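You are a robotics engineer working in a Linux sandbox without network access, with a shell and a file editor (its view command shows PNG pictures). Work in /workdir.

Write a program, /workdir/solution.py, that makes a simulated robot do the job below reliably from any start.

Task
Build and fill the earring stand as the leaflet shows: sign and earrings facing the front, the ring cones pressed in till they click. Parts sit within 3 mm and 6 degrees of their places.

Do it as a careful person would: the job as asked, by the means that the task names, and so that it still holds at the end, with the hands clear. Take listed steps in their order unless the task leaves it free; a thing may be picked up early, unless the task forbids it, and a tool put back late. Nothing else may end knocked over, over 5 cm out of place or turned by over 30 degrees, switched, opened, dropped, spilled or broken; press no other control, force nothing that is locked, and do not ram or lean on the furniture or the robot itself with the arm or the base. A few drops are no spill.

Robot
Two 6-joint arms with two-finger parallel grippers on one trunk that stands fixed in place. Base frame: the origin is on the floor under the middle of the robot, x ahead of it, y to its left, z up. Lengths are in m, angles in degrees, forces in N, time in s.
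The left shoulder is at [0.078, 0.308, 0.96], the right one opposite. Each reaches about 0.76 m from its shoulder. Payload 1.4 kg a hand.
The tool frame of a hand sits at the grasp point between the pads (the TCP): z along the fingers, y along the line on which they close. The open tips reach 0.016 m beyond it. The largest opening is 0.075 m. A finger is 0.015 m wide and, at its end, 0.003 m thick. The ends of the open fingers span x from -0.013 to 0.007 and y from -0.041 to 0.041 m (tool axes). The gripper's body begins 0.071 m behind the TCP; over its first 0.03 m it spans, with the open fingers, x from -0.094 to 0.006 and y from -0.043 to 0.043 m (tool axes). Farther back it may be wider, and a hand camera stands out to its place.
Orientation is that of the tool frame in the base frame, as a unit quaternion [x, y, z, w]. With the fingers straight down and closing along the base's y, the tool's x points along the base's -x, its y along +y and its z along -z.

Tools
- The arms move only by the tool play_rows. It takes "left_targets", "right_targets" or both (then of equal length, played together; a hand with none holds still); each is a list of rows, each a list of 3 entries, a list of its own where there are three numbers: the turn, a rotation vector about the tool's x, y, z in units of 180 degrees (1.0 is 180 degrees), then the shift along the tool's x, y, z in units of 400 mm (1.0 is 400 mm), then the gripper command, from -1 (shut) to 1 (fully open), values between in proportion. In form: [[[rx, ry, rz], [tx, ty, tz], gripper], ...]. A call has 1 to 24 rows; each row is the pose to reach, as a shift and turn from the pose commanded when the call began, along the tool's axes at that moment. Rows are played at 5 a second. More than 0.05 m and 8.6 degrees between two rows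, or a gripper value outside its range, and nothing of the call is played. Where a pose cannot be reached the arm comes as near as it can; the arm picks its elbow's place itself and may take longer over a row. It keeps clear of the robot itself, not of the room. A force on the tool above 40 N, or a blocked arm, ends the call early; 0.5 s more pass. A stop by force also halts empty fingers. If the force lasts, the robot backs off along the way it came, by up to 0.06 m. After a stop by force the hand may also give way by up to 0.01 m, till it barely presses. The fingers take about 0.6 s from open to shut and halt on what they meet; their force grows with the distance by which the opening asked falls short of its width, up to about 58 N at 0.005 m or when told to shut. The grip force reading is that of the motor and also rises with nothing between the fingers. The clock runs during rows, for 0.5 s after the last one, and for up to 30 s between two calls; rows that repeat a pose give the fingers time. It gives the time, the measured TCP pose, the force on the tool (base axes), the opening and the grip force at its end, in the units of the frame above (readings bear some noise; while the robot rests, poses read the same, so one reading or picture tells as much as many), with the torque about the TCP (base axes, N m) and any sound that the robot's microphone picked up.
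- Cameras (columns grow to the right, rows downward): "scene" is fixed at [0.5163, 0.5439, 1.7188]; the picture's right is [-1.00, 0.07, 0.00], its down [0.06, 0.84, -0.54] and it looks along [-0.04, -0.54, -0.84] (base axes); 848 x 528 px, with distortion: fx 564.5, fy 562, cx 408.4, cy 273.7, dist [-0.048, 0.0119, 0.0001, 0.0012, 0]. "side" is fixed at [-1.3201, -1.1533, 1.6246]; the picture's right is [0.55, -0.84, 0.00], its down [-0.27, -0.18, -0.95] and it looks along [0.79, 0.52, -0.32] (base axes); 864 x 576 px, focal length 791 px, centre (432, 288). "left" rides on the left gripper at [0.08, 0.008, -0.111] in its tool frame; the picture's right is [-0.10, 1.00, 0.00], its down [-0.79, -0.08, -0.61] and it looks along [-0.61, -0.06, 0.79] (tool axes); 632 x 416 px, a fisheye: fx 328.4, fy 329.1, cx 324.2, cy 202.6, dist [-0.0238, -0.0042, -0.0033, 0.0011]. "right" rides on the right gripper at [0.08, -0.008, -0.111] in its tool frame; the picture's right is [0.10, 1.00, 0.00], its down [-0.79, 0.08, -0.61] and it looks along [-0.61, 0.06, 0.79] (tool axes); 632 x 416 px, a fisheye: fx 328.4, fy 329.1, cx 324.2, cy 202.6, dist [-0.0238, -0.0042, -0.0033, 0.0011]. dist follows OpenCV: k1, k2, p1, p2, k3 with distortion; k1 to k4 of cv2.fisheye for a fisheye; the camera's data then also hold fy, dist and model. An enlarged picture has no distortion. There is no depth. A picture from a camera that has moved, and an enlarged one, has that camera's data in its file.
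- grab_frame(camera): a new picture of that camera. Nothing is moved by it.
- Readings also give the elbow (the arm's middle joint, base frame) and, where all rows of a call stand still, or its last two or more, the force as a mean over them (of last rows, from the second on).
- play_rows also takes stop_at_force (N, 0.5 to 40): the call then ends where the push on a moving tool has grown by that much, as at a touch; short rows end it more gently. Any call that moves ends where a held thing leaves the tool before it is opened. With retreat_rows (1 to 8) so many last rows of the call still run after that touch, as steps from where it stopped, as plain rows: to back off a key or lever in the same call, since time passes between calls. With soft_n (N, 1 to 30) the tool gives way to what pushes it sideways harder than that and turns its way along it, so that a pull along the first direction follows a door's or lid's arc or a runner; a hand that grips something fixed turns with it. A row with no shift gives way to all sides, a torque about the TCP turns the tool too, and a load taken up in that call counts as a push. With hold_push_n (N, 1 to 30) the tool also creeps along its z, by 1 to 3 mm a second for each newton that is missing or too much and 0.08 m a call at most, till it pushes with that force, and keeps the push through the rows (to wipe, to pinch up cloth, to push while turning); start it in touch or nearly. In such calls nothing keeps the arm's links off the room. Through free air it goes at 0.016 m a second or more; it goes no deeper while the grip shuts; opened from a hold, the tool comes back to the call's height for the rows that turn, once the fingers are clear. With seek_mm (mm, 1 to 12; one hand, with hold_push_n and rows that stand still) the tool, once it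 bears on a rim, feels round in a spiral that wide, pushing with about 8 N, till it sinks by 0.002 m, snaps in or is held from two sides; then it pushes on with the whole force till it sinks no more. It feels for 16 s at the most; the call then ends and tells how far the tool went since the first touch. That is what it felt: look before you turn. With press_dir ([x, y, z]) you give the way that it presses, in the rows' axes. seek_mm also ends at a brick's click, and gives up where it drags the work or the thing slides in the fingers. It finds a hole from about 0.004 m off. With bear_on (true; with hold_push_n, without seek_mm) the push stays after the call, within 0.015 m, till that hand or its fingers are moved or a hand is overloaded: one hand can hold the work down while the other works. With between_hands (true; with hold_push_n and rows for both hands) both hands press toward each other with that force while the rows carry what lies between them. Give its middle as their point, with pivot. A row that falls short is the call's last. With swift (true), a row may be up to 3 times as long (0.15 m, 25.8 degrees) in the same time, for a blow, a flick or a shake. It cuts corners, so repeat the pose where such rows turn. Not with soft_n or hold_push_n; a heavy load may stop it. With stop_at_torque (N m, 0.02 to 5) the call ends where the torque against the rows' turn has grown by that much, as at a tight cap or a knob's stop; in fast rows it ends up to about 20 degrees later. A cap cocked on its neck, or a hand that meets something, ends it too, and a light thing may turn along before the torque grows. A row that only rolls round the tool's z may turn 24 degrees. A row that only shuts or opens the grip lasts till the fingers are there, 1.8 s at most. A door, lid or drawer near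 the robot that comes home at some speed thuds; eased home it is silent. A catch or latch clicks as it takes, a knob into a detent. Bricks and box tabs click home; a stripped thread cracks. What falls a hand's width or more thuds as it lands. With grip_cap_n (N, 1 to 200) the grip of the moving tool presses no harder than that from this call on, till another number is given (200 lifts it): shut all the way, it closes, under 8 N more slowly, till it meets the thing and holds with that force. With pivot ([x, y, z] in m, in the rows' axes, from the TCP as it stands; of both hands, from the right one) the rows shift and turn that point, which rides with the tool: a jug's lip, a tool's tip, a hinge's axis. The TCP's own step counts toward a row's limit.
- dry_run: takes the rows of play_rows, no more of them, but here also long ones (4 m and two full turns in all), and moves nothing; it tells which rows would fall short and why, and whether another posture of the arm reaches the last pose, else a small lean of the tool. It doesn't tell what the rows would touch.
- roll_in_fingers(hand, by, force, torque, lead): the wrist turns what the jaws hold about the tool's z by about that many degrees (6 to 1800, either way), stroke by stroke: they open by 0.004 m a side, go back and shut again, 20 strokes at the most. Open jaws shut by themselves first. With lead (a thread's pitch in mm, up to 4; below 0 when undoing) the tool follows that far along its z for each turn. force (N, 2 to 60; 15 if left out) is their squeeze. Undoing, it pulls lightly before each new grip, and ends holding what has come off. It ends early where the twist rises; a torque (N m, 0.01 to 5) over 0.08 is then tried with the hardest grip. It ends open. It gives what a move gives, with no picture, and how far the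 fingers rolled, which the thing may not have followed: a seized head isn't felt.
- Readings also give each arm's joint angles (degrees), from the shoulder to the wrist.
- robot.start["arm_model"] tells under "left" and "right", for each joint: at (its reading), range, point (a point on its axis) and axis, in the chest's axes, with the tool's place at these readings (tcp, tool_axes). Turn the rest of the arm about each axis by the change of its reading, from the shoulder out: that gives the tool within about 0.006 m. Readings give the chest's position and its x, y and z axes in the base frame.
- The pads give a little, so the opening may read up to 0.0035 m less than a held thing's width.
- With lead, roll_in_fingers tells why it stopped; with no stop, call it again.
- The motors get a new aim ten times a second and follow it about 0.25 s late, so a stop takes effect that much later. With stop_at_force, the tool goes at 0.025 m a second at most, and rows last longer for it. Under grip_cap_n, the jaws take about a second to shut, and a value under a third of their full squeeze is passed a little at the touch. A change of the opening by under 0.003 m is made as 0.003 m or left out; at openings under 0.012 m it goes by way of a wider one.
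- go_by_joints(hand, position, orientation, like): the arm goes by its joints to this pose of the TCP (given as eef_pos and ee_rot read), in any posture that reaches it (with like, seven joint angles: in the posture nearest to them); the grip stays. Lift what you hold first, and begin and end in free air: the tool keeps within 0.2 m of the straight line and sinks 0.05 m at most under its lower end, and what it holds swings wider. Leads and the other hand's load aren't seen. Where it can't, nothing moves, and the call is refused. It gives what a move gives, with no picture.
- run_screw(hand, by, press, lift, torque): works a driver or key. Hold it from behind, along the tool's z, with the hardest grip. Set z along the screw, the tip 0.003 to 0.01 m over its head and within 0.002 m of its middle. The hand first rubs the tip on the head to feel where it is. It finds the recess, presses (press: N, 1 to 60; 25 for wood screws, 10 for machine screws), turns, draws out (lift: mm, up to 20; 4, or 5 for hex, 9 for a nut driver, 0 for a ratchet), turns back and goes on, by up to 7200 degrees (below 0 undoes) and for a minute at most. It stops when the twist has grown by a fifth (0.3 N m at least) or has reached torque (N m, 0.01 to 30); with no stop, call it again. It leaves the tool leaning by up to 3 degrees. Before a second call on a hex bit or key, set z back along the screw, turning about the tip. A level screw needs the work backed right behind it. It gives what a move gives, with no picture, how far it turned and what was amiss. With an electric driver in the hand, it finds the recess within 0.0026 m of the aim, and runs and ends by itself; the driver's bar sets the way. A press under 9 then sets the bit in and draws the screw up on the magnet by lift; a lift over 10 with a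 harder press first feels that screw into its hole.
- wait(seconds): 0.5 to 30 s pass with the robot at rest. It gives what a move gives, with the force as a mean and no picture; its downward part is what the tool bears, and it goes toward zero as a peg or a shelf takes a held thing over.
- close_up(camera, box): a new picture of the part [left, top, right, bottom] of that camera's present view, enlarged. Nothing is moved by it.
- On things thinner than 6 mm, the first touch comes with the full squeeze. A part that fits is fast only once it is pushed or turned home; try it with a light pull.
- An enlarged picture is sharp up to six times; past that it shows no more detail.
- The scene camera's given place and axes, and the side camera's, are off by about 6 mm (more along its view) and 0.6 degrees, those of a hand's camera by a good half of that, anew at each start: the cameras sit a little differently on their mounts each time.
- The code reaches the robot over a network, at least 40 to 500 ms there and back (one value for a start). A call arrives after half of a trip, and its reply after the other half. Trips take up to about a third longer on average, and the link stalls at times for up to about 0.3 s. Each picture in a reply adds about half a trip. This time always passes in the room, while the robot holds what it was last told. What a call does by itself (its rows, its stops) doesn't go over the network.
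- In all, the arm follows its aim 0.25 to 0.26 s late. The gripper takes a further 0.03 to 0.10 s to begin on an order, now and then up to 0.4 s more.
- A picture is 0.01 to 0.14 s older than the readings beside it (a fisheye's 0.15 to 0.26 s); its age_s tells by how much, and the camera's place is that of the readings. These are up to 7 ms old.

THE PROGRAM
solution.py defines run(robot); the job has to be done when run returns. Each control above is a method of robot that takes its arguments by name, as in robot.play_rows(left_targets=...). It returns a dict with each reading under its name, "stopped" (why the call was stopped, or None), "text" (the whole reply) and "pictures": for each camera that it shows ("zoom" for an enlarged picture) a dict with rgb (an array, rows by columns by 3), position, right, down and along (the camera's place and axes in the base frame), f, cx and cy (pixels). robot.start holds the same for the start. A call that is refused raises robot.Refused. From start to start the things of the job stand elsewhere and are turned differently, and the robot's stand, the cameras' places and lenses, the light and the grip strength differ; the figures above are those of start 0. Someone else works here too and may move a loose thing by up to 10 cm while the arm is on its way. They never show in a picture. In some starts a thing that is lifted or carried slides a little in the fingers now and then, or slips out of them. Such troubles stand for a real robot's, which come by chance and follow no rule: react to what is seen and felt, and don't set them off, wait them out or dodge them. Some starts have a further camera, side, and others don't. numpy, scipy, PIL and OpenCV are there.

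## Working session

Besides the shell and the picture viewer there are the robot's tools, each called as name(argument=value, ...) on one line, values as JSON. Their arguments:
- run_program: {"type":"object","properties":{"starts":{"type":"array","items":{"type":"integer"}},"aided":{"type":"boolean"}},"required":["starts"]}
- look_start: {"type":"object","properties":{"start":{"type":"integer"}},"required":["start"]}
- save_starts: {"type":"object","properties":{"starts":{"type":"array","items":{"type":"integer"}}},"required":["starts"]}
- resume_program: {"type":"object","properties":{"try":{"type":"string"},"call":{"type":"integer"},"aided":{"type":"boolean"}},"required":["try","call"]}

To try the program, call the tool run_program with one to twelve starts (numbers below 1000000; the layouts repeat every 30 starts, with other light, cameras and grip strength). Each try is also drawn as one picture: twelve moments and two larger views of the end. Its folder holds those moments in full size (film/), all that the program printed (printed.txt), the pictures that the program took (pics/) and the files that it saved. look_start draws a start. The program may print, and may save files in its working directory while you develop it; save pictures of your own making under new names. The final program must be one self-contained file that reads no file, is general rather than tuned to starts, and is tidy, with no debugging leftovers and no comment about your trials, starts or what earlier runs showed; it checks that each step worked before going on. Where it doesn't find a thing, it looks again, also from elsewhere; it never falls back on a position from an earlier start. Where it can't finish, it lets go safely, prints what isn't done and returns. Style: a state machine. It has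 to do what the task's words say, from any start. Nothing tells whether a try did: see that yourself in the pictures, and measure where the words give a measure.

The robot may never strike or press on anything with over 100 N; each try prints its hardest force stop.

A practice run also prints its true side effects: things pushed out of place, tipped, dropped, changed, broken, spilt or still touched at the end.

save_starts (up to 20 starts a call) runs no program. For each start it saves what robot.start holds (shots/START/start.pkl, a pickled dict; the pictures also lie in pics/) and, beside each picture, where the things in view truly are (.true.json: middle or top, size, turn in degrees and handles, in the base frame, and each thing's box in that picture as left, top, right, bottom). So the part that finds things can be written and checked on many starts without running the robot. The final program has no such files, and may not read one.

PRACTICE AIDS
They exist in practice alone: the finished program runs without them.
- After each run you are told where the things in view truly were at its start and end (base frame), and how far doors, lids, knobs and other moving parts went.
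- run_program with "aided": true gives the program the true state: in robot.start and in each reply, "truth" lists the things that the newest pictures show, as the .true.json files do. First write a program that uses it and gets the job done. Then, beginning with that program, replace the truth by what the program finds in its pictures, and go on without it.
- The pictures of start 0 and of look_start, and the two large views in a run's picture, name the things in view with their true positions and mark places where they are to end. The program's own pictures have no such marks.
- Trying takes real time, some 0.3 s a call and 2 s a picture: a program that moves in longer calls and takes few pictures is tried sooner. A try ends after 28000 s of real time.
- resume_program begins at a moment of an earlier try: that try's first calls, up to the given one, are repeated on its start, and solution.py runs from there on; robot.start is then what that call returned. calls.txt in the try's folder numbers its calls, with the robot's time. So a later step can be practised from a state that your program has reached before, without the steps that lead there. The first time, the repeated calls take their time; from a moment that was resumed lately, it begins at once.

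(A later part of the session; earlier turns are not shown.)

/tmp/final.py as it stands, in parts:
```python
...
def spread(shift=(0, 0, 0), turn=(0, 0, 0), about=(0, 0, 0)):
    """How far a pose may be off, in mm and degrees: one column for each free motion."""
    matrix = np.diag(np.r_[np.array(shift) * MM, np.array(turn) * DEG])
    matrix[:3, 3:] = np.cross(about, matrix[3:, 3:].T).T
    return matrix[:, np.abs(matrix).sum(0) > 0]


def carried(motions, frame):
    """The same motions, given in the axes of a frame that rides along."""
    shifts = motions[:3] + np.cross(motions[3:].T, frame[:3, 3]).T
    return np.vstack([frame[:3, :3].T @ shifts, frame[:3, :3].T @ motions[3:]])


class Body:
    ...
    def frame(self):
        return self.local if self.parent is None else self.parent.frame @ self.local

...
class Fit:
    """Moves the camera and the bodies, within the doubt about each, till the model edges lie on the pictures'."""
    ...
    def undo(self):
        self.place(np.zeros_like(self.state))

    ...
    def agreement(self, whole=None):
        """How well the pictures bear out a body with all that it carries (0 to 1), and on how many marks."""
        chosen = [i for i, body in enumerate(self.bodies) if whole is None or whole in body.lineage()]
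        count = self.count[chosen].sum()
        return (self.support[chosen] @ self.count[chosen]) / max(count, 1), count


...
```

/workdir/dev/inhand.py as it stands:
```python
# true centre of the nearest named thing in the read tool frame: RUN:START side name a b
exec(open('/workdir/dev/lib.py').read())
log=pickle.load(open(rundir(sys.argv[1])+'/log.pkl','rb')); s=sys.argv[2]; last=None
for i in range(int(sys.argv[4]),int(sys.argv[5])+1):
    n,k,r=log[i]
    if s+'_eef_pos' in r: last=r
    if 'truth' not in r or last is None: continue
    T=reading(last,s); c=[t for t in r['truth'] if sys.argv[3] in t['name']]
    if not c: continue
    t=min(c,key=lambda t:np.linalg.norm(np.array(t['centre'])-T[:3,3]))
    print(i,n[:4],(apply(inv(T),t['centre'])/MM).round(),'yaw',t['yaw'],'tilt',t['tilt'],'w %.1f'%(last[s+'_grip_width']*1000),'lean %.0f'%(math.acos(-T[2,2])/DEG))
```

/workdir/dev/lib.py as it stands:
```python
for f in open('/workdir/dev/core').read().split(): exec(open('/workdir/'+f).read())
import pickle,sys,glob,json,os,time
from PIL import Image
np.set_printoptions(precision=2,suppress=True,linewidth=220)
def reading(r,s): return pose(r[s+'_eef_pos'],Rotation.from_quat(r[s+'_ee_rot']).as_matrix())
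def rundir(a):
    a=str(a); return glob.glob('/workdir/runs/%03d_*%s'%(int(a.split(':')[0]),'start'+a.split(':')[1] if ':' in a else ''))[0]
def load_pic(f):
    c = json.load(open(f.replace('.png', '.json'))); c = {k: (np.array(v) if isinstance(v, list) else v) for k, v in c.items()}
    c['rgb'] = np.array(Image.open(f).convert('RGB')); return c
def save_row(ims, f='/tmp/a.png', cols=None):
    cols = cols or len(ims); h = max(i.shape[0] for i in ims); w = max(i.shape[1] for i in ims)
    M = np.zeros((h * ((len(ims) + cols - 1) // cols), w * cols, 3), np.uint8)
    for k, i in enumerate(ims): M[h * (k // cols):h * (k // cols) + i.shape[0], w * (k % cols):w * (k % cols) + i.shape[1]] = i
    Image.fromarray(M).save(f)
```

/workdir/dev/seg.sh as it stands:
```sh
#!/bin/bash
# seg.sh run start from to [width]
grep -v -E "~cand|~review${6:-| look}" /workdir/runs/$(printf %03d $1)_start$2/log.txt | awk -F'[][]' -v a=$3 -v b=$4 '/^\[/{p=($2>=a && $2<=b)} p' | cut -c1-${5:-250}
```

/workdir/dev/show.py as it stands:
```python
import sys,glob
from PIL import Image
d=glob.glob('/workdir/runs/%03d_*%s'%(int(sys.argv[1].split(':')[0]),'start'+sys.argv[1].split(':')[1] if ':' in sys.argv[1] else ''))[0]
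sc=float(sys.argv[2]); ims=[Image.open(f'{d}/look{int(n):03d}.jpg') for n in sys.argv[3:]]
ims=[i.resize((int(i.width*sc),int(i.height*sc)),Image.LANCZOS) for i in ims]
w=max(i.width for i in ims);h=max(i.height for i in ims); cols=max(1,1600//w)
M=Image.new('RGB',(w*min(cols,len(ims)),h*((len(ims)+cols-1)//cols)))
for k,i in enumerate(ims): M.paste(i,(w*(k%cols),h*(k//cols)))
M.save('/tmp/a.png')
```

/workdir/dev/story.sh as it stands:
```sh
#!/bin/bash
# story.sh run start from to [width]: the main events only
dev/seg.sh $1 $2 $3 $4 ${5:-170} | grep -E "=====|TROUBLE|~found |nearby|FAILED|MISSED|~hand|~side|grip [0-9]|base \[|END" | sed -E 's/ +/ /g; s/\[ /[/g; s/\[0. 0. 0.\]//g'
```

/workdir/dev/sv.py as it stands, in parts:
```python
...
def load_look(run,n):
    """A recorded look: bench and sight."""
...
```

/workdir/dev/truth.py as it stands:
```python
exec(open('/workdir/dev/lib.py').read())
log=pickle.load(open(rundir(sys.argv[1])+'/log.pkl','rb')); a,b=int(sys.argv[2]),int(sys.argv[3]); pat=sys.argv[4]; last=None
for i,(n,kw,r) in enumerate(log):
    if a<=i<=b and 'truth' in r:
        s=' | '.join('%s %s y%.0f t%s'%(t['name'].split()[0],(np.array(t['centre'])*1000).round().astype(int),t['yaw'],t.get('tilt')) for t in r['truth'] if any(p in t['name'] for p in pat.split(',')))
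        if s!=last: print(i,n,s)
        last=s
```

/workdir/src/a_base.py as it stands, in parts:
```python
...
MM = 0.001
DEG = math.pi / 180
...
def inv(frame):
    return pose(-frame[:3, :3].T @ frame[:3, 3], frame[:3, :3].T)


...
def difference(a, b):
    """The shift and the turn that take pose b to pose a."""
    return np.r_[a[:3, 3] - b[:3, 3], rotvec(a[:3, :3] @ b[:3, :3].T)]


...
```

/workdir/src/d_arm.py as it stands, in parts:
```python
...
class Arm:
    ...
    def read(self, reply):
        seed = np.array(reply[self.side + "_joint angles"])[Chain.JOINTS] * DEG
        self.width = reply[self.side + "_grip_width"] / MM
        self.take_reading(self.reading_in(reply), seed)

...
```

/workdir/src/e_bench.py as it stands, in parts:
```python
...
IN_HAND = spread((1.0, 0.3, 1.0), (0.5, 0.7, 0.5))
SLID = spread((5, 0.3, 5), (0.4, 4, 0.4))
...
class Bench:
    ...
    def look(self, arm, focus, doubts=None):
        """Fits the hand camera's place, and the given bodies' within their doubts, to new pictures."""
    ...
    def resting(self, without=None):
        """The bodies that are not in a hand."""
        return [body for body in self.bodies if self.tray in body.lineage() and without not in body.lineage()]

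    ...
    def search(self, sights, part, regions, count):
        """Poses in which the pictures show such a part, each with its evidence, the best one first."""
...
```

```bash
cd /workdir; python3 - <<'E'
import pickle,glob,re,collections
L=pickle.load(open('/workdir/runs/038_start240/log.pkl','rb'))
seen=set()
for t in L[741][2]['truth']:
    if t['name'] not in seen or 'blue' in t['name']: print(t); seen.add(t['name'])
n=0;ev=[]
for d in sorted(glob.glob('/workdir/runs/0[2-3]*')):
    try: txt=open(d+'/log.txt').read()
    except: continue
    n+=1; last=''; lines=txt.split('\n')
    for l in lines:
        if '=====' in l and 'take' not in l: last=' '.join(l.split('=====')[1].split()[:3])
        if 'left the tool' in l or 'slipped out' in l: ev.append((d[-12:],l.split()[0],last,'END []' in txt))
print(n)
for e in ev: print(*e)
E
ls runs/038_start240/pics | tail -20
```

```text
{'name': 'stepped cheek', 'centre': [0.442, -0.117, 0.847], 'size': [0.006, 0.14, 0.179], 'yaw': -90.0, 'tilt': 0, 'foot_top_z': [0.758, 0.937]}
{'name': 'slotted card rail', 'centre': [0.389, -0.02, 0.794], 'size': [0.226, 0.016, 0.022], 'yaw': -90.0, 'tilt': 0, 'foot_top_z': [0.783, 0.805]}
{'name': 'earring sign', 'centre': [0.497, -0.019, 0.928], 'size': [0.23, 0.005, 0.042], 'yaw': -90.0, 'tilt': 0, 'foot_top_z': [0.907, 0.949]}
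{'name': 'red earring card', 'centre': [0.461, -0.081, 0.878], 'size': [0.044, 0.006, 0.056], 'yaw': -90.0, 'tilt': 4, 'foot_top_z': [0.85, 0.906]}
{'name': 'blue earring card', 'centre': [0.46, 0.043, 0.878], 'size': [0.044, 0.006, 0.056], 'yaw': -90.0, 'tilt': 4, 'foot_top_z': [0.85, 0.906]}
{'name': 'green earring card', 'centre': [0.461, -0.019, 0.878], 'size': [0.044, 0.006, 0.056], 'yaw': -90.0, 'tilt': 4, 'foot_top_z': [0.85, 0.906]}
{'name': 'blue earring card', 'centre': [0.424, -0.082, 0.85], 'size': [0.044, 0.006, 0.056], 'yaw': -90.0, 'tilt': 2, 'foot_top_z': [0.822, 0.878]}
{'name': 'blue earring card', 'centre': [0.509, -0.16, 0.762], 'size': [0.044, 0.006, 0.056], 'yaw': -95.0, 'tilt': 88, 'foot_top_z': [0.748, 0.776]}
{'name': 'ring cone', 'centre': [0.505, 0.25, 0.787], 'size': [0.026, 0.026, 0.061], 'yaw': -90.0, 'tilt': 0, 'foot_top_z': [0.757, 0.818]}
151
/026_start83 [712] fit_in ring cone False
/026_start85 [734] fit_in ring cone False
028_start107 [34] park rail right True
/028_start67 [34] park rail right True
/028_start70 [327] plan rail left False
/028_start95 [61] park rail left True
030_start159 [143] fit_in rail right False
033_start202 [364] fit_in rail left True
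033_start205 [427] fit_in sign left True
034_start216 [33] park rail left True
034_start217 [193] fit_in rail right True
034_start219 [240] fit_in rail right True
035_start226 [42] park rail right True
038_start237 [49] park rail right True
038_start240 [209] fit_in rail right False
038_start240 [741] fit_in card right False
915_right.json
915_right.png
917_right.json
917_right.png
920_left.json
920_left.png
922_left.json
922_left.png
925_right.json
925_right.png
927_right.json
927_right.png
929_right.json
929_right.png
933_left.json
933_left.png
935_left.json
935_left.png
937_left.json
937_left.png
```

```bash
cd /workdir; for s in 212 218 234 235 236 237 238 239 240 241 242 243; do echo "== $s"; dev/story.sh 38 $s 0 9999 200 | grep -E "=====|TROUBLE|END|FAILED|MISSED" | grep -B1 -E "TROUBLE|FAILED|MISSED" | grep -v "^--" | grep -v "not found" | cut -c1-130; done
```

```text
== 212
== 218
== 234
[303] ===== fit_in sign left [0. -0.83 -0.56] [505.5 -51.2 904.8] [0. 45. 36.]
[388] FAILED  
[454] FAILED  
[618] ===== fit_in card right [0.67 0. -0.74] [434.6 -114.7 820.5] [-4. 0. 35.]
[650] TROUBLE the card has slid in the fingers  
== 235
== 236
[706] ===== fit_in card right [0.67 0. -0.74] [388.4 102. 793. ] [-4. 0. 35.]
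 pressed MISSED [5.3 -0.3 11. ] 
[739] FAILED  
== 237
[33] ===== park rail right [0. 0.34 -0.94] [338.1 -305.8 751.3] [0. 0. 21.]
[49] TROUBLE the right arm fell short: stopped in row 7 (right hand): the held thing left the tool; the commanded pose is now the 
== 238
[169] ===== fit_in rail right [0. 0.5 -0.87] [461.7 -19.4 838.5] [0. 0. 21.]
[243] FAILED  
[656] ===== fit_in card right [0.67 0. -0.74] [385.6 -82. 794.1] [-4. 0. 35.]
[675] TROUBLE the card has slid in the fingers  
== 239
[148] ===== fit_in cheek left [0.67 0. -0.74] [373.9 115.5 771.5] [64. 0. 36.]
[167] TROUBLE the cheek has slid in the fingers  
[196] ===== fit_in rail right [0. 0.5 -0.87] [466.9 16.7 838.9] [0. 0. 21.]
[263] FAILED  
[756] ===== fit_in card right [0.67 0. -0.74] [390.9 79.6 794.4] [-4. 0. 35.]
 pressed MISSED [8.5 -1.4 11. ] 
[788] FAILED  
== 240
[150] ===== fit_in cheek left [0.67 0. -0.74] [371.6 72.3 771.6] [64. 0. 36.]
[167] TROUBLE the cheek has slid in the fingers  
[196] ===== fit_in rail right [0. 0.5 -0.87] [466.5 -24.6 839. ] [0. 0. 21.]
[209] TROUBLE the right arm fell short: stopped in row 4 (right hand): the held thing left the tool; the commanded pose is now the
[317] ===== fit_in rail left [0. -0.09 -1. ] [390.4 -25.3 783.1] [0. 0. 21.]
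[385] FAILED  
[726] ===== fit_in card right [0.67 0. -0.74] [390.5 -24.5 794.6] [-4. 0. 35.]
[741] TROUBLE the right arm fell short: stopped in row 21 (right hand): the held thing left the tool; the commanded pose is now th
== 241
[282] ===== fit_in rail right [0. 0.09 -1. ] [389.8 21.7 782.2] [0. 0. 21.]
[346] FAILED  
== 242
== 243
[18] ===== park rail left [0. 0.34 -0.94] [343.5 326.4 752.8] [0. 0. 21.]
[31] TROUBLE the rail has slid in the fingers  
[211] ===== fit_in rail left [0. -0.09 -1. ] [428.4 41.2 811. ] [0. 0. 21.]
[218] TROUBLE the rail has moved  
[218] ===== fit_in rail left [0. -0.09 -1. ] [428.4 41.2 811. ] [0. 0. 21.]
[221] TROUBLE the rail is not where it was  
[624] ===== fit_in card right [0.67 0. -0.74] [390.3 -20.4 794.7] [-4. 0. 35.]
 pressed MISSED [6.4 -0.9 11.8] 
[665] FAILED  
```

```bash
cd /workdir; dev/seg.sh 38 234 318 500 330 | grep -v "~" | cut -c1-330 | head -70
```

```text
[325]    hover [-1.6  0.8 -4.9] [0.4 0.6 0.2]
[328]    hover [ 0.3  0.7 -0. ] [0.2 0.  0.1]
[349]    [ 3.7 -1.4 27. ] [ 2.4 -2.8 26.8] [ 0.1 -3.2 26.9] [-6.9 -4.9 25.5] [-4.  -7.8 15.8] [-2.4 -1.1 15.9] [-2.6  4.6 15. ] [-1.6  9.6 14.3] [-1.3 11.2 14.5] [-0.8 13.9 14.4] [-1.  16.8 14.2] [-0.9 19.7 13.9] [-0.2 24.4  9.3] [-0.6 25.3  3.5] [-0.3 18.5  1.6] [-2.5  4.   2.3]
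      pressed [-0.7  3.9  5.5] [-0.6 -0.5 -0.1]
[364]    [-1.6  0.9  3.8] [-1.9 -2.3  4. ] [-2.2 -5.1  4.3] [-2.  -6.7  4.5] [-2.  -8.5  4.3] [-1.9 -9.8  4.9] [ -2.  -11.7   4.6] [ -1.6 -13.3   5. ] [ -1.6 -14.5   5.2] [ -0.4 -11.2   5.4] [1.3 0.3 5.5]
      pressed [0.1 0.8 6.9] [-0.5 -1.   0.3]
[373]    [0.2 6.2 4.9] [ 0.6 10.1  3.2] [ 0.5 15.   2.2] [-0.2 12.4  2.2] [-0.8  4.7  2.6]
      pressed [0.4 3.7 5.4] [-0.2 -0.   0.5]
[388]    [-0.3  1.7  3.5] [-0.7 -2.4  3.7] [-0.5 -4.9  3.9] [-1.  -6.6  4. ] [-0.8 -7.9  4.1] [-1.  -9.9  4. ] [ -0.6 -11.2   4.5] [ -0.4 -13.    4.6] [ -0.3 -14.3   4.9] [  0.9 -10.5   5.2] [2.  1.4 4.9]
      pressed [1.1 3.7 6.4] [ 0.2 -1.1  0.5]
[388]    FAILED [0. 0. 0.] [0. 0. 0.]
[395]    hover [-2.5  1.5  1.5] [ 0.1 -0.   0.1]
[398]    hover [ 0.7 -0.3 -0.9] [-0.2 -0.4  0.1]
[421]    [ 0.1 12.5 13. ] [-0.7  8.1  9.1] [-1.9  6.2  9.3] [-3.5  5.9  9. ] [-4.   3.8  4.7] [-3.5  2.4  4.7] [-4.2 -0.5  4.7] [-4.2 -4.7  5. ] [-4.3 -5.6  4.8] [-4.4 -7.4  4.8] [-3.9 -9.2  5.1] [ -4.  -10.5   5. ] [ -3.8 -11.9   5. ] [ -3.8 -13.4   5.4] [ -3.7 -14.4   5.9] [ -3.4 -16.1   6. ] [ -2.1 -13.    6.3] [-1.8 -1.7  5.
      pressed [-1.6  0.4  7.4] [-0.8 -0.1 -0.5]
[430]    [-1.   5.1  5. ] [-0.2  7.8  4. ] [ 0.4 13.   2.6] [-1.3 10.4  2.7] [-2.   4.3  3. ]
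      pressed [-1.   3.7  6. ] [-0.2  0.1 -0.1]
[445]    [-1.6  1.3  4.4] [-1.7 -1.7  4.2] [-1.9 -4.9  4.4] [-2.  -5.7  4.7] [-1.9 -7.4  4.9] [-2.1 -9.1  5. ] [ -2.2 -10.7   5.4] [ -1.6 -12.    5.3] [ -1.4 -13.8   5.8] [ -0.1 -10.2   5.9] [0.6 0.8 6.1]
      pressed [-0.4  1.   7.4] [-0.4 -0.5 -0. ]
[454]    [0.  6.1 5. ] [0.7 9.8 4.1] [ 0.8 13.6  2.7] [-0.6 10.8  2.7] [-1.8  4.3  3. ]
      pressed [-0.5  2.9  5.7] [-0.1  0.3 -0. ]
[454]    FAILED [0. 0. 0.] [0. 0. 0.]
[463]    hover [0.8 0.2 0.6] [-0.2 -0.5  0.5]
[484]    [ 2.5 -0.1 32.6] [ 0.3 -1.5 32.4] [-1.8 -2.2 32.8] [-12.7   1.7  19.5] [-3.8 -4.1 15.2] [-1.5  3.5 14.2] [-0.   8.2 13.5] [ 0.4 15.3 12.3] [ 0.9 17.8 11.6] [ 1.1 19.5 11.5] [ 0.9 21.3 11.5] [ 1.3 22.6 11.5] [ 0.9 24.8 11.3] [-0.1 27.6  6.5] [ 0.2 21.5 -0. ] [-2.5  5.3  1. ]
      pressed [-3.3  2.5  2.7] [ 0.7 -0.4 -1. ]
[489]    sits sign [ 0.1  0.9 -0.2] [-0.2  0.1 -0.1]
[489]    ===== fit_in card right [ 0.77  0.   -0.64] [ 473.1 -116.7  847.3] [-4.  0. 35.]
[499]    hover [3.8 1.8 2. ] [ 0.  -0.1  0.1]
```

```bash
cd /workdir; python3 dev/truth.py 38:234 345 390 sign | cut -c1-100 | awk 'NR%3==1'; dev/seg.sh 38 234 310 392 250 NONE | grep look | cut -c1-250; ls runs/038_start234/look0[5-7]*.jpg | head -0
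```

```text
345 play_rows earring [508 -47 937] y-88 t5
352 play_rows earring [508 -55 937] y-88 t5
355 play_rows earring [508 -60 938] y-88 t5
358 play_rows earring [509 -64 938] y-88 t5
361 play_rows earring [509 -51 939] y-88 t5
366 play_rows earring [509 -44 937] y-88 t5
369 play_rows earring [510 -46 937] y-87 t5
375 play_rows earring [510 -52 937] y-88 t5
378 play_rows earring [510 -57 938] y-88 t5
381 play_rows earring [511 -62 938] y-87 t5
384 play_rows earring [511 -51 939] y-88 t5
389 play_rows earring [516 -56 990] y-89 t8
[311]      look064 l 0.75/921 cam 1.8 0.2 sign 0.81/144 moved 0.2 0.1 0.2s
[318]      look065 l 0.78/954 cam 0.7 0.1 sign 0.82/248 moved 4.6 2.2 0.5s
[322]      look066 l 0.75/1004 cam 1.1 0.4 sign 0.83/260 moved 0.8 0.3 base 0.74/336 moved 0.6 0.4 cheek 0.76/104 moved 0.4 0.4 cheek 0.00/0 moved 0.0 0.0 0.2s
[325]      look067 l 0.77/1005 cam 2.0 0.4 sign 0.84/259 moved 0.1 0.1 base 0.77/501 moved 0.8 0.2 cheek 0.64/75 moved 0.0 0.0 cheek 0.80/192 moved 0.3 0.4 0.6s
[328]      look068 l 0.77/1039 cam 1.4 0.1 sign 0.84/255 moved 0.1 0.1 base 0.77/489 moved 0.3 0.1 cheek 0.64/83 moved 0.1 0.1 cheek 0.81/170 moved 0.3 0.1 0.6s
[349]      look069 l 0.77/858 cam 1.8 0.2 sign 0.68/236 moved 0.2 0.1 base 0.83/476 moved 0.5 0.3 cheek 0.74/28 moved 0.4 0.4 cheek 0.83/210 moved 0.3 0.3 0.6s
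[364]      look070 l 0.77/879 cam 1.7 0.1 sign 0.70/245 moved 0.0 0.0 base 0.83/479 moved 0.5 0.1 cheek 0.73/30 moved 0.2 1.2 cheek 0.82/206 moved 0.1 1.0 0.6s
[373]      look071 l 0.77/858 cam 2.0 0.1 sign 0.68/231 moved 0.2 0.2 base 0.83/476 moved 0.2 0.1 cheek 0.70/15 moved 0.3 0.5 cheek 0.82/211 moved 0.4 0.9 0.6s
[388]      look072 l 0.78/885 cam 2.0 0.1 sign 0.70/248 moved 0.7 0.6 base 0.84/484 moved 0.6 0.2 cheek 0.75/18 moved 0.6 1.7 cheek 0.83/210 moved 0.4 0.2 0.8s
[392]      look073 l 0.70/932 cam 1.4 0.1 sign 0.73/257 moved 0.2 0.1 base 0.71/285 moved 1.0 0.4 cheek 0.70/105 moved 0.9 1.7 cheek 0.00/0 moved 0.0 0.0 0.6s
```

```bash
cd /workdir; python3 dev/show.py 38:234 1 68 69; python3 dev/truth.py 38:234 328 352 sign | cut -c1-100; python3 dev/truth.py 38:234 345 362 cheek | awk 'NR%2'; python3 dev/inhand.py 38:234 left sign 311 392 | awk 'NR%3==0'
```

```text
328 close_up earring [509 -53 964] y-88 t7
329 play_rows earring [509 -53 958] y-88 t7
330 play_rows earring [509 -52 958] y-88 t8
332 play_rows earring [508 -52 958] y-88 t8
333 play_rows earring [502 -53 956] y-89 t7
334 play_rows earring [505 -60 950] y-89 t5
335 play_rows earring [505 -55 950] y-89 t5
336 play_rows earring [505 -50 950] y-89 t5
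337 play_rows earring [506 -45 949] y-89 t5
338 play_rows earring [506 -43 949] y-89 t5
339 play_rows earring [507 -41 949] y-89 t5
340 play_rows earring [507 -38 949] y-89 t5
341 play_rows earring [507 -35 949] y-89 t5
342 play_rows earring [508 -30 944] y-88 t4
343 play_rows earring [507 -30 938] y-88 t4
344 play_rows earring [508 -35 937] y-88 t5
345 play_rows earring [508 -47 937] y-88 t5
350 play_rows earring [508 -50 937] y-88 t5
351 play_rows earring [508 -53 937] y-88 t5
352 play_rows earring [508 -55 937] y-88 t5
345 play_rows stepped [ 449 -147  848] y-90 t1 | stepped [448  49 847] y-90 t0
347 play_rows stepped [ 449 -147  848] y-90 t0 | stepped [448  48 847] y-90 t0
351 play_rows stepped [ 449 -150  848] y-90 t1 | stepped [449  46 848] y-90 t2
353 play_rows stepped [ 449 -152  848] y-90 t3 | stepped [449  43 848] y-90 t3
355 play_rows stepped [ 449 -153  848] y-90 t4 | stepped [449  42 847] y-90 t4
357 play_rows stepped [ 449 -155  848] y-90 t5 | stepped [449  40 847] y-90 t6
359 play_rows stepped [ 449 -154  848] y-90 t4 | stepped [449  41 848] y-90 t5
361 play_rows stepped [ 449 -149  847] y-90 t1 | stepped [449  46 848] y-90 t1
314 play [-9.  1. 49.] yaw 0.0 tilt 2 w 3.9 lean 59
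317 grab [-8. -0. 48.] yaw 0.0 tilt 2 w 3.9 lean 59
320 play [-5.  2. 51.] yaw -87.0 tilt 6 w 3.9 lean 57
323 play [-7.  1. 52.] yaw -88.0 tilt 6 w 3.9 lean 58
326 play [-7.  0. 52.] yaw -88.0 tilt 7 w 3.9 lean 58
329 play [-7.  0. 52.] yaw -88.0 tilt 7 w 3.9 lean 58
332 play [-7.  3. 50.] yaw -88.0 tilt 8 w 3.9 lean 58
335 play [-12.  -0.  52.] yaw -89.0 tilt 5 w 3.9 lean 59
338 play [-12.  -1.  52.] yaw -89.0 tilt 5 w 3.9 lean 58
341 play [-13.  -0.  52.] yaw -89.0 tilt 5 w 3.9 lean 58
344 play [-13.   1.  51.] yaw -88.0 tilt 5 w 3.9 lean 58
347 play [-10.   2.  50.] yaw -88.0 tilt 5 w 3.9 lean 58
350 play [-10.   3.  49.] yaw -88.0 tilt 5 w 3.9 lean 58
353 play [-10.   3.  48.] yaw -88.0 tilt 5 w 3.9 lean 58
356 play [-10.   4.  48.] yaw -88.0 tilt 5 w 3.9 lean 58
359 play [-10.   2.  49.] yaw -88.0 tilt 4 w 3.9 lean 58
362 play [-10.   1.  52.] yaw -88.0 tilt 5 w 3.9 lean 58
365 play [-12.   1.  52.] yaw -88.0 tilt 4 w 3.9 lean 58
368 play [-12.   2.  50.] yaw -87.0 tilt 5 w 3.9 lean 58
371 play [-11.   2.  51.] yaw -87.0 tilt 5 w 3.9 lean 58
374 play [-11.   3.  49.] yaw -88.0 tilt 5 w 3.9 lean 58
377 play [-10.   3.  49.] yaw -88.0 tilt 5 w 3.9 lean 58
380 play [-10.   4.  48.] yaw -87.0 tilt 5 w 3.9 lean 58
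383 play [-10.   3.  48.] yaw -87.0 tilt 5 w 3.9 lean 58
386 play [-11.   1.  51.] yaw -88.0 tilt 5 w 3.9 lean 58
389 play [-9.  3. 51.] yaw -89.0 tilt 8 w 3.9 lean 61
392 clos [-9.  2. 50.] yaw -89.0 tilt 9 w 3.9 lean 59
```

View /tmp/a.png

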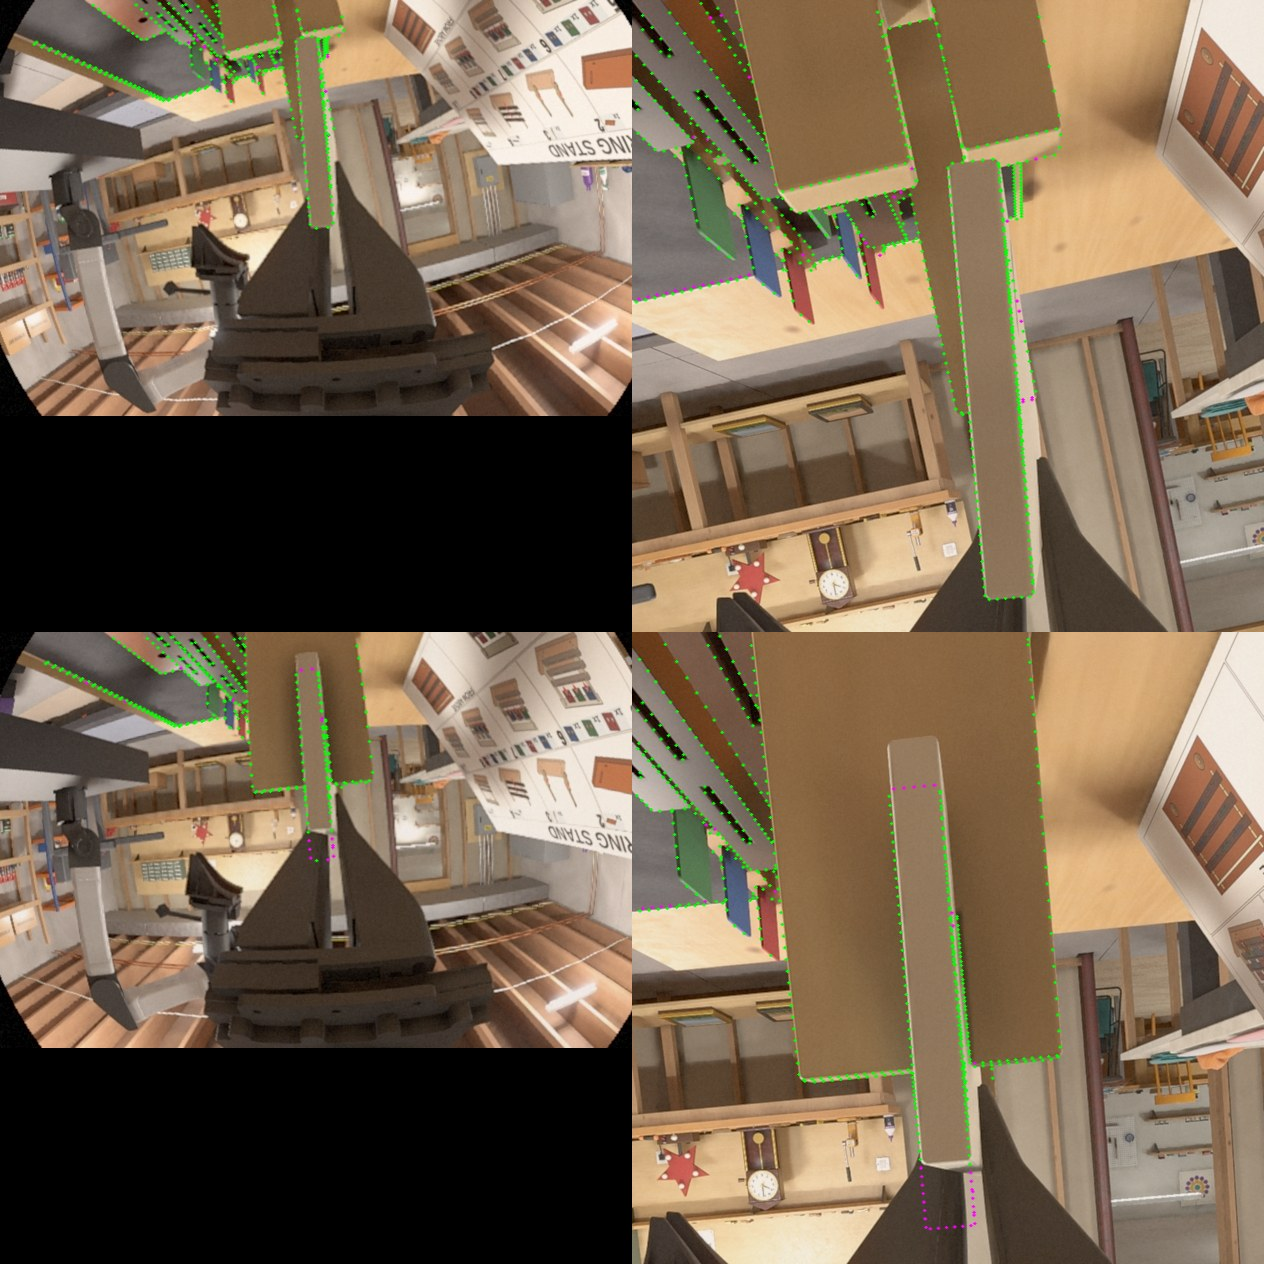

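```bash
cd /workdir; sed -n 17,60p dev/sv.py; sed -n '/^class Fit/,$p' src/c_vision.py
```

```text
def load_look(run,n):
    """A recorded look: bench and sight."""
    d=rundir(run); L=pickle.load(open(d+'/look%03d.pkl'%n,'rb')); log=pickle.load(open(d+'/log.pkl','rb'))
    k=sum(len(r['pictures']) for _,_,r in log[1:L['call']+1]); files=sorted(f for f in glob.glob(d+'/pics/*.png') if not os.path.basename(f).startswith('000'))
    views=[View(load_pic(f)) for f in files[k-len(L['views']):k]]
    b=Bench(L['tray'],[]); pool=[b.base,b.sign]+b.cheeks+b.cones+b.cards+b.rails
    for name,frame,colour,held in L['parts']:
        p=next(p for p in pool if p.name==name); pool.remove(p); p.rest_on(b.tray,frame); p.colour=colour
    b.lost=pool
    s=Sight(views,Body(None,L['camera']),hand_screen(inv(L['mount']),L['width']))
    return b,s
class Fit:
    """Moves the camera and the bodies, within the doubt about each, till the model edges lie on the pictures'."""

    def __init__(self, sights, bodies, doubts, blockers=(), rounds=3, starts=1500):
        self.sights, self.bodies, self.doubts, self.blockers = sights, bodies, doubts, blockers
        self.columns = np.cumsum([0] + [doubt.shape[1] for doubt in doubts.values()])
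        self.before = [node.local for node in doubts]
        self.state = np.zeros(self.columns[-1])
        self.random = np.random.default_rng(0)
        self.support = np.zeros(len(bodies))
        self.count = np.zeros(len(bodies), int)
        self.evidence = 0.0
        for index in range(rounds):
            if not self.improve(0.3 ** index, starts if index == 0 else starts // 8, index == rounds - 1):
                break

    def improve(self, share, starts, last):
        self.marks = [Marks(view, sight, self.bodies, 8 if last else 14, self.blockers)
                      for sight in self.sights for view in sight.views]
        self.marks = [marks for marks in self.marks if len(marks.edge)]
        if not self.marks:
            return False
        slopes = [np.hstack([marks.slopes(*pair, self.bodies) for pair in self.doubts.items()]) for marks in self.marks]
        reach = [np.clip(3 * share * np.linalg.norm(slope, axis=1), 5, 90) for slope in slopes]
        found = [marks.search(limit) for marks, limit in zip(self.marks, reach)]
        self.offsets, self.values = (np.concatenate(part).astype(np.float32) for part in zip(*found))
        self.slope, reach = np.concatenate(slopes), np.concatenate(reach)
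        self.noise = np.concatenate([marks.noise for marks in self.marks])
        step = self.best_step(share, starts, reach)
        self.place(self.state + step)
        owner = np.concatenate([marks.owner for marks in self.marks])
        self.count = np.bincount(owner, minlength=len(self.bodies))
        near = self.match(step[None], np.concatenate([marks.leeway for marks in self.marks]))[0][0]
        self.support = np.bincount(owner, near, len(self.bodies)) / np.maximum(self.count, 1)
        self.evidence = (near - 0.4) @ np.concatenate([marks.say for marks in self.marks])
        return True

    def match(self, steps, width, rows=slice(None)):
        """For each trial step: every mark's best picture edge, as a weight and an offset."""
        offsets = self.offsets[rows]
        miss = (offsets - (steps @ self.slope[rows].T).astype(np.float32)[..., None]) / np.reshape(width, (-1, 1))
        weights = self.values[rows] * np.exp(-0.5 * miss ** 2)
        best = weights.argmax(2)
        return weights.max(2), offsets[np.arange(len(offsets)), best]

    def merit(self, steps, width, rows=slice(None)):
        worth = self.noise[rows] ** -0.5
        agreement = self.match(steps, width, rows)[0] @ worth * (self.noise ** -0.5).sum() / worth.sum()
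        return agreement - 0.5 * ((self.state + steps) ** 2).sum(1)

    def best_step(self, share, starts, reach):
        """Tries many poses, lets the most promising ones settle on the edges, and keeps the best."""
        rows = self.random.permutation(len(reach))[:350]
        steps = share * self.random.standard_normal((starts, len(self.state)))
        steps[0] = 0
        ranks = np.argsort(-self.merit(steps, np.maximum(reach[rows] / 12, 1.5), rows))
        steps = steps[np.r_[0, ranks[:max(4, starts // 60)]]]
        for scale in (8, 8, 12, 12, 18, 25, 35, 50, 100, 100):
            steps = self.settle(steps, np.maximum(reach / scale, 1.3))
        steps = steps[[self.merit(steps, 1.3).argmax()]]
        for _ in range(4):
            steps = self.settle(steps, 1.0)
        return steps[0]

    def settle(self, steps, width):
        weights, targets = self.match(steps, width)
        weights = weights / (self.noise ** 2 + (np.asarray(width) - 1.0) ** 2)
        weighted = weights[:, None, :] * self.slope.T
        matrices = weighted @ self.slope + np.eye(len(self.state))
        return np.linalg.solve(matrices, weighted @ targets[..., None] - self.state[:, None])[..., 0]

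    def place(self, state):
        self.state = state
        for (node, doubt), local, first in zip(self.doubts.items(), self.before, self.columns):
            node.local = nudged(local, doubt @ state[first:first + doubt.shape[1]])

    def undo(self):
        self.place(np.zeros_like(self.state))

    @property
    def convincing(self):
        return self.agreement()[0] > 0.5 or self.evidence > 80

    def agreement(self, whole=None):
        """How well the pictures bear out a body with all that it carries (0 to 1), and on how many marks."""
        chosen = [i for i, body in enumerate(self.bodies) if whole is None or whole in body.lineage()]
        count = self.count[chosen].sum()
        return (self.support[chosen] @ self.count[chosen]) / max(count, 1), count
```

```bash
cd /workdir; cat > dev/t_piv.py <<'E'
exec(open('/workdir/dev/sv.py').read())
run=sys.argv[1]
for n in map(int,sys.argv[2:]):
    b,s=load_look(run,n); L=pickle.load(open(rundir(run)+'/look%03d.pkl'%n,'rb'))
    name,fr=[(p[0],p[1]) for p in L['parts'] if p[3]][0]; part=[p for p in b.parts if np.allclose(p.frame,fr)][0]
    tool=L['camera']@inv(L['mount']); grip=inv(fr)@tool; out=[]
    for sc,piv in ((0.1,0),(0.4,0.3),(0.4,1),(0.4,2),(0.4,4),(None,None)):
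        doubt=np.hstack([sc*IN_HAND,spread(turn=(0,piv,0))]) if sc else SLID
        f=Fit([s],[part],{part:carried(doubt,inv(grip))},b.resting(part),starts=1500)
        d=difference(inv(tool)@part.frame@grip,np.eye(4))
        out.append('%.2f ev%.0f (%.1f %.1f|%.1f)'%(f.agreement(part)[0],f.evidence,d[0]/MM,d[2]/MM,d[4]/DEG)); f.undo()
    print(n,name,' '.join(out))
E
python3 dev/t_piv.py 38:234 66 68 69 70 71 72 73 74 75 76 77 78 79 80 81 82 83; dev/seg.sh 38 234 392 490 150 NONE | grep look | cut -c1-80
```

```text
66 sign 0.16 ev-52 (0.0 0.0|-0.0) 0.16 ev-50 (0.2 -0.0|-0.1) 0.17 ev-49 (0.1 -0.1|-0.2) 0.17 ev-49 (-0.1 0.1|-0.8) 0.17 ev-48 (-0.1 0.1|-0.9) 0.25 ev-15 (0.6 -1.5|1.0)
68 sign 0.22 ev-36 (-0.0 -0.0|0.0) 0.25 ev-22 (0.1 0.0|-0.1) 0.25 ev-21 (-0.0 0.1|-0.5) 0.25 ev-20 (0.0 -0.0|1.1) 0.21 ev-39 (0.2 -0.0|-2.3) 0.25 ev-31 (-1.2 -1.5|1.4)
69 sign 0.30 ev-20 (0.0 0.0|-0.0) 0.31 ev-19 (0.1 -0.0|-0.0) 0.31 ev-19 (0.0 -0.0|-0.0) 0.31 ev-17 (0.1 0.1|-2.0) 0.31 ev-18 (0.1 0.0|-2.0) 0.32 ev-13 (-2.0 2.8|-1.9)
70 sign 0.43 ev4 (0.0 -0.0|-0.0) 0.42 ev5 (-0.1 0.1|-0.0) 0.42 ev5 (-0.1 0.1|-0.0) 0.42 ev5 (-0.1 0.1|-0.0) 0.42 ev5 (-0.1 0.1|-0.0) 0.41 ev4 (3.1 4.7|4.4)
71 sign 0.80 ev67 (0.0 -0.0|0.0) 0.81 ev69 (0.0 -0.0|0.0) 0.81 ev69 (0.0 -0.0|0.0) 0.81 ev69 (0.0 -0.0|0.0) 0.81 ev69 (0.0 -0.0|0.0) 0.81 ev74 (-0.3 -0.5|-0.4)
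72 sign 0.79 ev66 (0.0 0.0|-0.0) 0.84 ev79 (0.4 0.3|-0.6) 0.84 ev79 (0.1 0.0|-0.9) 0.84 ev79 (0.1 -0.0|-1.0) 0.84 ev79 (0.1 -0.0|-1.0) 0.82 ev75 (2.2 -1.1|-0.3)
73 sign 0.79 ev72 (0.0 -0.0|-0.0) 0.84 ev85 (0.3 0.4|-0.6) 0.84 ev85 (0.0 0.1|-0.9) 0.84 ev84 (-0.0 0.0|-1.0) 0.84 ev84 (-0.0 0.0|-1.0) 0.83 ev84 (1.9 -0.7|-0.3)
74 sign 0.75 ev61 (0.0 0.0|-0.0) 0.79 ev70 (0.2 0.3|-0.5) 0.79 ev71 (0.0 0.1|-0.8) 0.79 ev71 (-0.0 0.1|-0.9) 0.79 ev71 (-0.0 0.0|-0.9) 0.79 ev70 (1.8 -0.5|-0.1)
75 sign 0.66 ev46 (0.0 0.0|-0.0) 0.67 ev47 (-0.0 0.1|-0.1) 0.67 ev47 (-0.1 0.0|0.4) 0.67 ev48 (-0.0 0.0|-0.2) 0.71 ev53 (0.0 0.1|-2.0) 0.78 ev68 (1.2 1.4|-3.7)
76 sign 0.67 ev43 (-0.0 -0.0|0.0) 0.67 ev43 (0.1 0.1|-0.2) 0.67 ev43 (0.0 0.0|-0.4) 0.67 ev43 (0.0 0.0|-0.4) 0.79 ev64 (0.7 -0.1|-5.0) 0.77 ev61 (2.0 1.8|-3.2)
77 sign 0.67 ev43 (0.0 -0.0|-0.0) 0.66 ev44 (0.1 -0.0|-0.1) 0.68 ev45 (0.1 0.0|-0.8) 0.68 ev45 (0.1 -0.0|-0.8) 0.68 ev45 (0.1 -0.0|-1.0) 0.78 ev63 (1.2 1.1|-4.4)
78 sign 0.72 ev56 (-0.0 -0.0|0.0) 0.72 ev58 (0.1 0.0|-0.1) 0.72 ev58 (0.0 -0.0|-0.2) 0.71 ev42 (0.1 -0.0|-0.5) 0.84 ev80 (0.4 0.1|-5.5) 0.84 ev77 (1.6 3.5|-3.4)
79 sign 0.72 ev56 (0.0 0.0|-0.0) 0.72 ev56 (0.1 -0.0|-0.1) 0.73 ev57 (0.1 0.0|-0.6) 0.73 ev57 (0.1 -0.0|-0.7) 0.83 ev73 (0.0 0.5|-6.3) 0.84 ev71 (1.8 4.0|-3.3)
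80 sign 0.70 ev52 (0.0 0.0|-0.0) 0.69 ev50 (-0.1 -0.0|0.1) 0.71 ev54 (0.1 0.0|-0.6) 0.71 ev54 (0.0 -0.0|-0.6) 0.73 ev57 (0.1 0.0|-2.6) 0.79 ev70 (2.0 0.6|-3.4)
81 sign 0.65 ev42 (-0.0 0.0|-0.0) 0.68 ev45 (-0.1 0.0|0.0) 0.68 ev45 (-0.1 0.0|0.0) 0.69 ev49 (-0.0 0.0|-0.7) 0.69 ev49 (-0.0 0.0|-0.7) 0.78 ev66 (1.7 0.8|-3.5)
82 sign 0.66 ev36 (0.0 -0.0|0.0) 0.64 ev35 (0.0 -0.0|0.0) 0.65 ev36 (0.0 -0.1|0.3) 0.63 ev34 (0.0 -0.0|0.5) 0.64 ev35 (0.0 -0.0|0.5) 0.77 ev51 (3.3 0.8|-3.0)
[392]      look073 l 0.70/932 cam 1.4 0.1 sign 0.73/257 moved 0.2 0.1 base 0.71/
[395]      look074 l 0.73/1023 cam 1.4 0.1 sign 0.74/258 moved 0.1 0.1 base 0.75
[398]      look075 l 0.74/927 cam 1.6 0.1 sign 0.73/258 moved 0.1 0.0 base 0.75/
[421]      look076 l 0.77/827 cam 0.8 0.1 sign 0.70/244 moved 0.1 0.2 base 0.83/
[430]      look077 l 0.76/845 cam 1.4 0.2 sign 0.66/243 moved 0.2 0.3 base 0.83/
[445]      look078 l 0.77/873 cam 1.5 0.1 sign 0.69/251 moved 0.3 0.1 base 0.83/
[454]      look079 l 0.77/860 cam 2.4 0.1 sign 0.68/244 moved 0.1 0.1 base 0.83/
[460]      look080 l 0.72/946 cam 3.5 0.4 sign 0.72/257 moved 0.0 0.1 base 0.74/
[463]      look081 l 0.72/1029 cam 1.2 0.2 sign 0.73/259 moved 0.1 0.1 base 0.73
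[484]      look082 l 0.77/855 cam 2.7 0.2 sign 0.70/227 moved 0.4 0.2 base 0.82/
[489]      look083 l 0.76/842 cam 1.3 0.2 base 0.78/544 moved 0.6 0.5 cheek 0.73Traceback (most recent call last):
  File "/workdir/dev/t_piv.py", line 5, in <module>
    name,fr=[(p[0],p[1]) for p in L['parts'] if p[3]][0]; part=[p for p in b.parts if np.allclose(p.frame,fr)][0]
            ~~~~~~~~~~~~~~~~~~~~~~~~~~~~~~~~~~~~~~~~~^^^
IndexError: list index out of range
```

```bash
cd /workdir; sed -i "s/files=sorted(f for f in glob.glob(d+'\/pics\/\*.png') if not os.path.basename(f).startswith('000'))/files=sorted((f for f in glob.glob(d+'\/pics\/*.png') if not os.path.basename(f).startswith('000')),key=lambda f:int(os.path.basename(f).split('_')[0]))/" dev/sv.py; python3 dev/t_piv.py 38:234 66 68 69 70 71 72 73 82
cat > dev/drops.py <<'E'
# looks at a held part whose agreement fell
import re,glob,sys,pickle
for d in sorted(glob.glob('/workdir/runs/%03d_*'%int(sys.argv[1]))):
    best=0; held=None; n=0
    for l in open(d+'/log.txt'):
        if re.search(r'\] +grip \d',l): best=0
        m=re.search(r'look(\d+) [lr] \S+ cam \S+ \S+ (ring cone|\w+) (\d\.\d+)/(\d+) moved',l)
        if m:
            L=pickle.load(open(d+'/look%s.pkl'%m[1],'rb'))
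            if not any(p[3] and p[0]==m[2] for p in L['parts']): continue
            s=float(m[3]); n+=1
            if s<best-float(sys.argv[2]) and s>=0.62: print(d[-3:],m[1],m[2],s,best,m[4])
            best=max(best,s)
    print('#',d[-3:],n)
E
python3 dev/drops.py 38 0.09 > /tmp/drops.txt; grep -c -v '#' /tmp/drops.txt; grep -v '#' /tmp/drops.txt | awk '{print $3}' | sort | uniq -c; grep '#' /tmp/drops.txt | tr '\n' ' '
```

```text
66 sign 0.83 ev86 (0.0 -0.0|0.0) 0.84 ev86 (0.1 -0.1|0.0) 0.84 ev86 (0.1 -0.1|0.0) 0.84 ev86 (0.1 -0.1|0.0) 0.84 ev86 (0.1 -0.1|0.0) 0.82 ev83 (1.5 -1.3|0.2)
68 sign 0.84 ev84 (-0.0 0.0|-0.0) 0.84 ev84 (-0.0 0.0|-0.0) 0.84 ev84 (-0.0 0.0|-0.0) 0.84 ev84 (-0.0 -0.0|-0.0) 0.84 ev84 (-0.0 -0.0|-0.0) 0.84 ev84 (1.5 -1.3|0.2)
69 sign 0.69 ev45 (-0.0 0.0|0.0) 0.68 ev44 (-0.0 -0.0|0.0) 0.68 ev44 (-0.1 -0.0|0.6) 0.68 ev44 (-0.0 -0.0|0.7) 0.79 ev65 (0.2 0.4|-5.1) 0.80 ev67 (1.1 0.7|-3.7)
70 sign 0.70 ev49 (0.0 0.0|-0.0) 0.70 ev50 (0.0 -0.0|-0.0) 0.70 ev50 (0.0 -0.0|0.0) 0.69 ev47 (-0.0 -0.0|0.7) 0.81 ev70 (0.5 0.2|-4.0) 0.81 ev70 (0.9 0.6|-3.5)
71 sign 0.68 ev41 (0.0 -0.0|-0.0) 0.68 ev41 (0.1 -0.0|-0.1) 0.68 ev41 (-0.1 -0.0|0.5) 0.68 ev42 (-0.0 0.0|0.5) 0.80 ev63 (0.2 0.2|-5.2) 0.80 ev61 (1.4 1.0|-3.4)
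72 sign 0.70 ev52 (-0.0 -0.0|0.0) 0.70 ev53 (0.0 -0.0|0.0) 0.70 ev53 (0.0 -0.0|0.0) 0.70 ev53 (0.0 -0.0|0.0) 0.70 ev53 (0.0 -0.0|-0.8) 0.81 ev72 (1.4 1.8|-3.6)
73 sign 0.74 ev63 (-0.0 -0.0|0.0) 0.74 ev63 (0.0 -0.0|0.0) 0.74 ev64 (0.0 -0.0|0.0) 0.74 ev64 (0.0 -0.0|0.0) 0.85 ev85 (0.5 0.0|-5.2) 0.85 ev84 (2.1 4.2|-2.5)
82 sign 0.71 ev44 (0.0 0.0|-0.0) 0.70 ev44 (0.0 -0.0|-0.0) 0.70 ev44 (0.0 -0.0|0.0) 0.70 ev44 (0.0 -0.0|-0.1) 0.81 ev66 (0.1 0.1|-4.0) 0.81 ev64 (0.5 1.1|-3.2)
34
      8 card
      1 cheek
      1 rail
      8 ring
     16 sign
# 212 83 # 218 88 # 234 99 # 235 86 # 236 95 # 237 94 # 238 94 # 239 95 # 240 72 # 241 101 # 242 88 # 243 93 
```

```bash
cd /workdir; ls; wc -l src/*; cat dev/core; ls runs 2>/dev/null | tail -3
```

```text
__pycache__
bp.py
dev
mont.py
old
pics
runs
shots
solution.py
src
start0
summ.py
   154 src/a_base.py
   249 src/b_shapes.py
   146 src/b_shapes_dev.py
    86 src/c_finder.py
   277 src/c_vision.py
   186 src/d_arm.py
    20 src/d_screen.py
    72 src/dev.py
    19 src/devview.py
   546 src/e_bench.py
    30 src/exp_arm.py
   603 src/f_job.py
  2388 total
src/a_base.py src/b_shapes.py src/c_vision.py src/c_finder.py src/d_arm.py src/e_bench.py src/f_job.py
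038_start241
038_start242
038_start243
```

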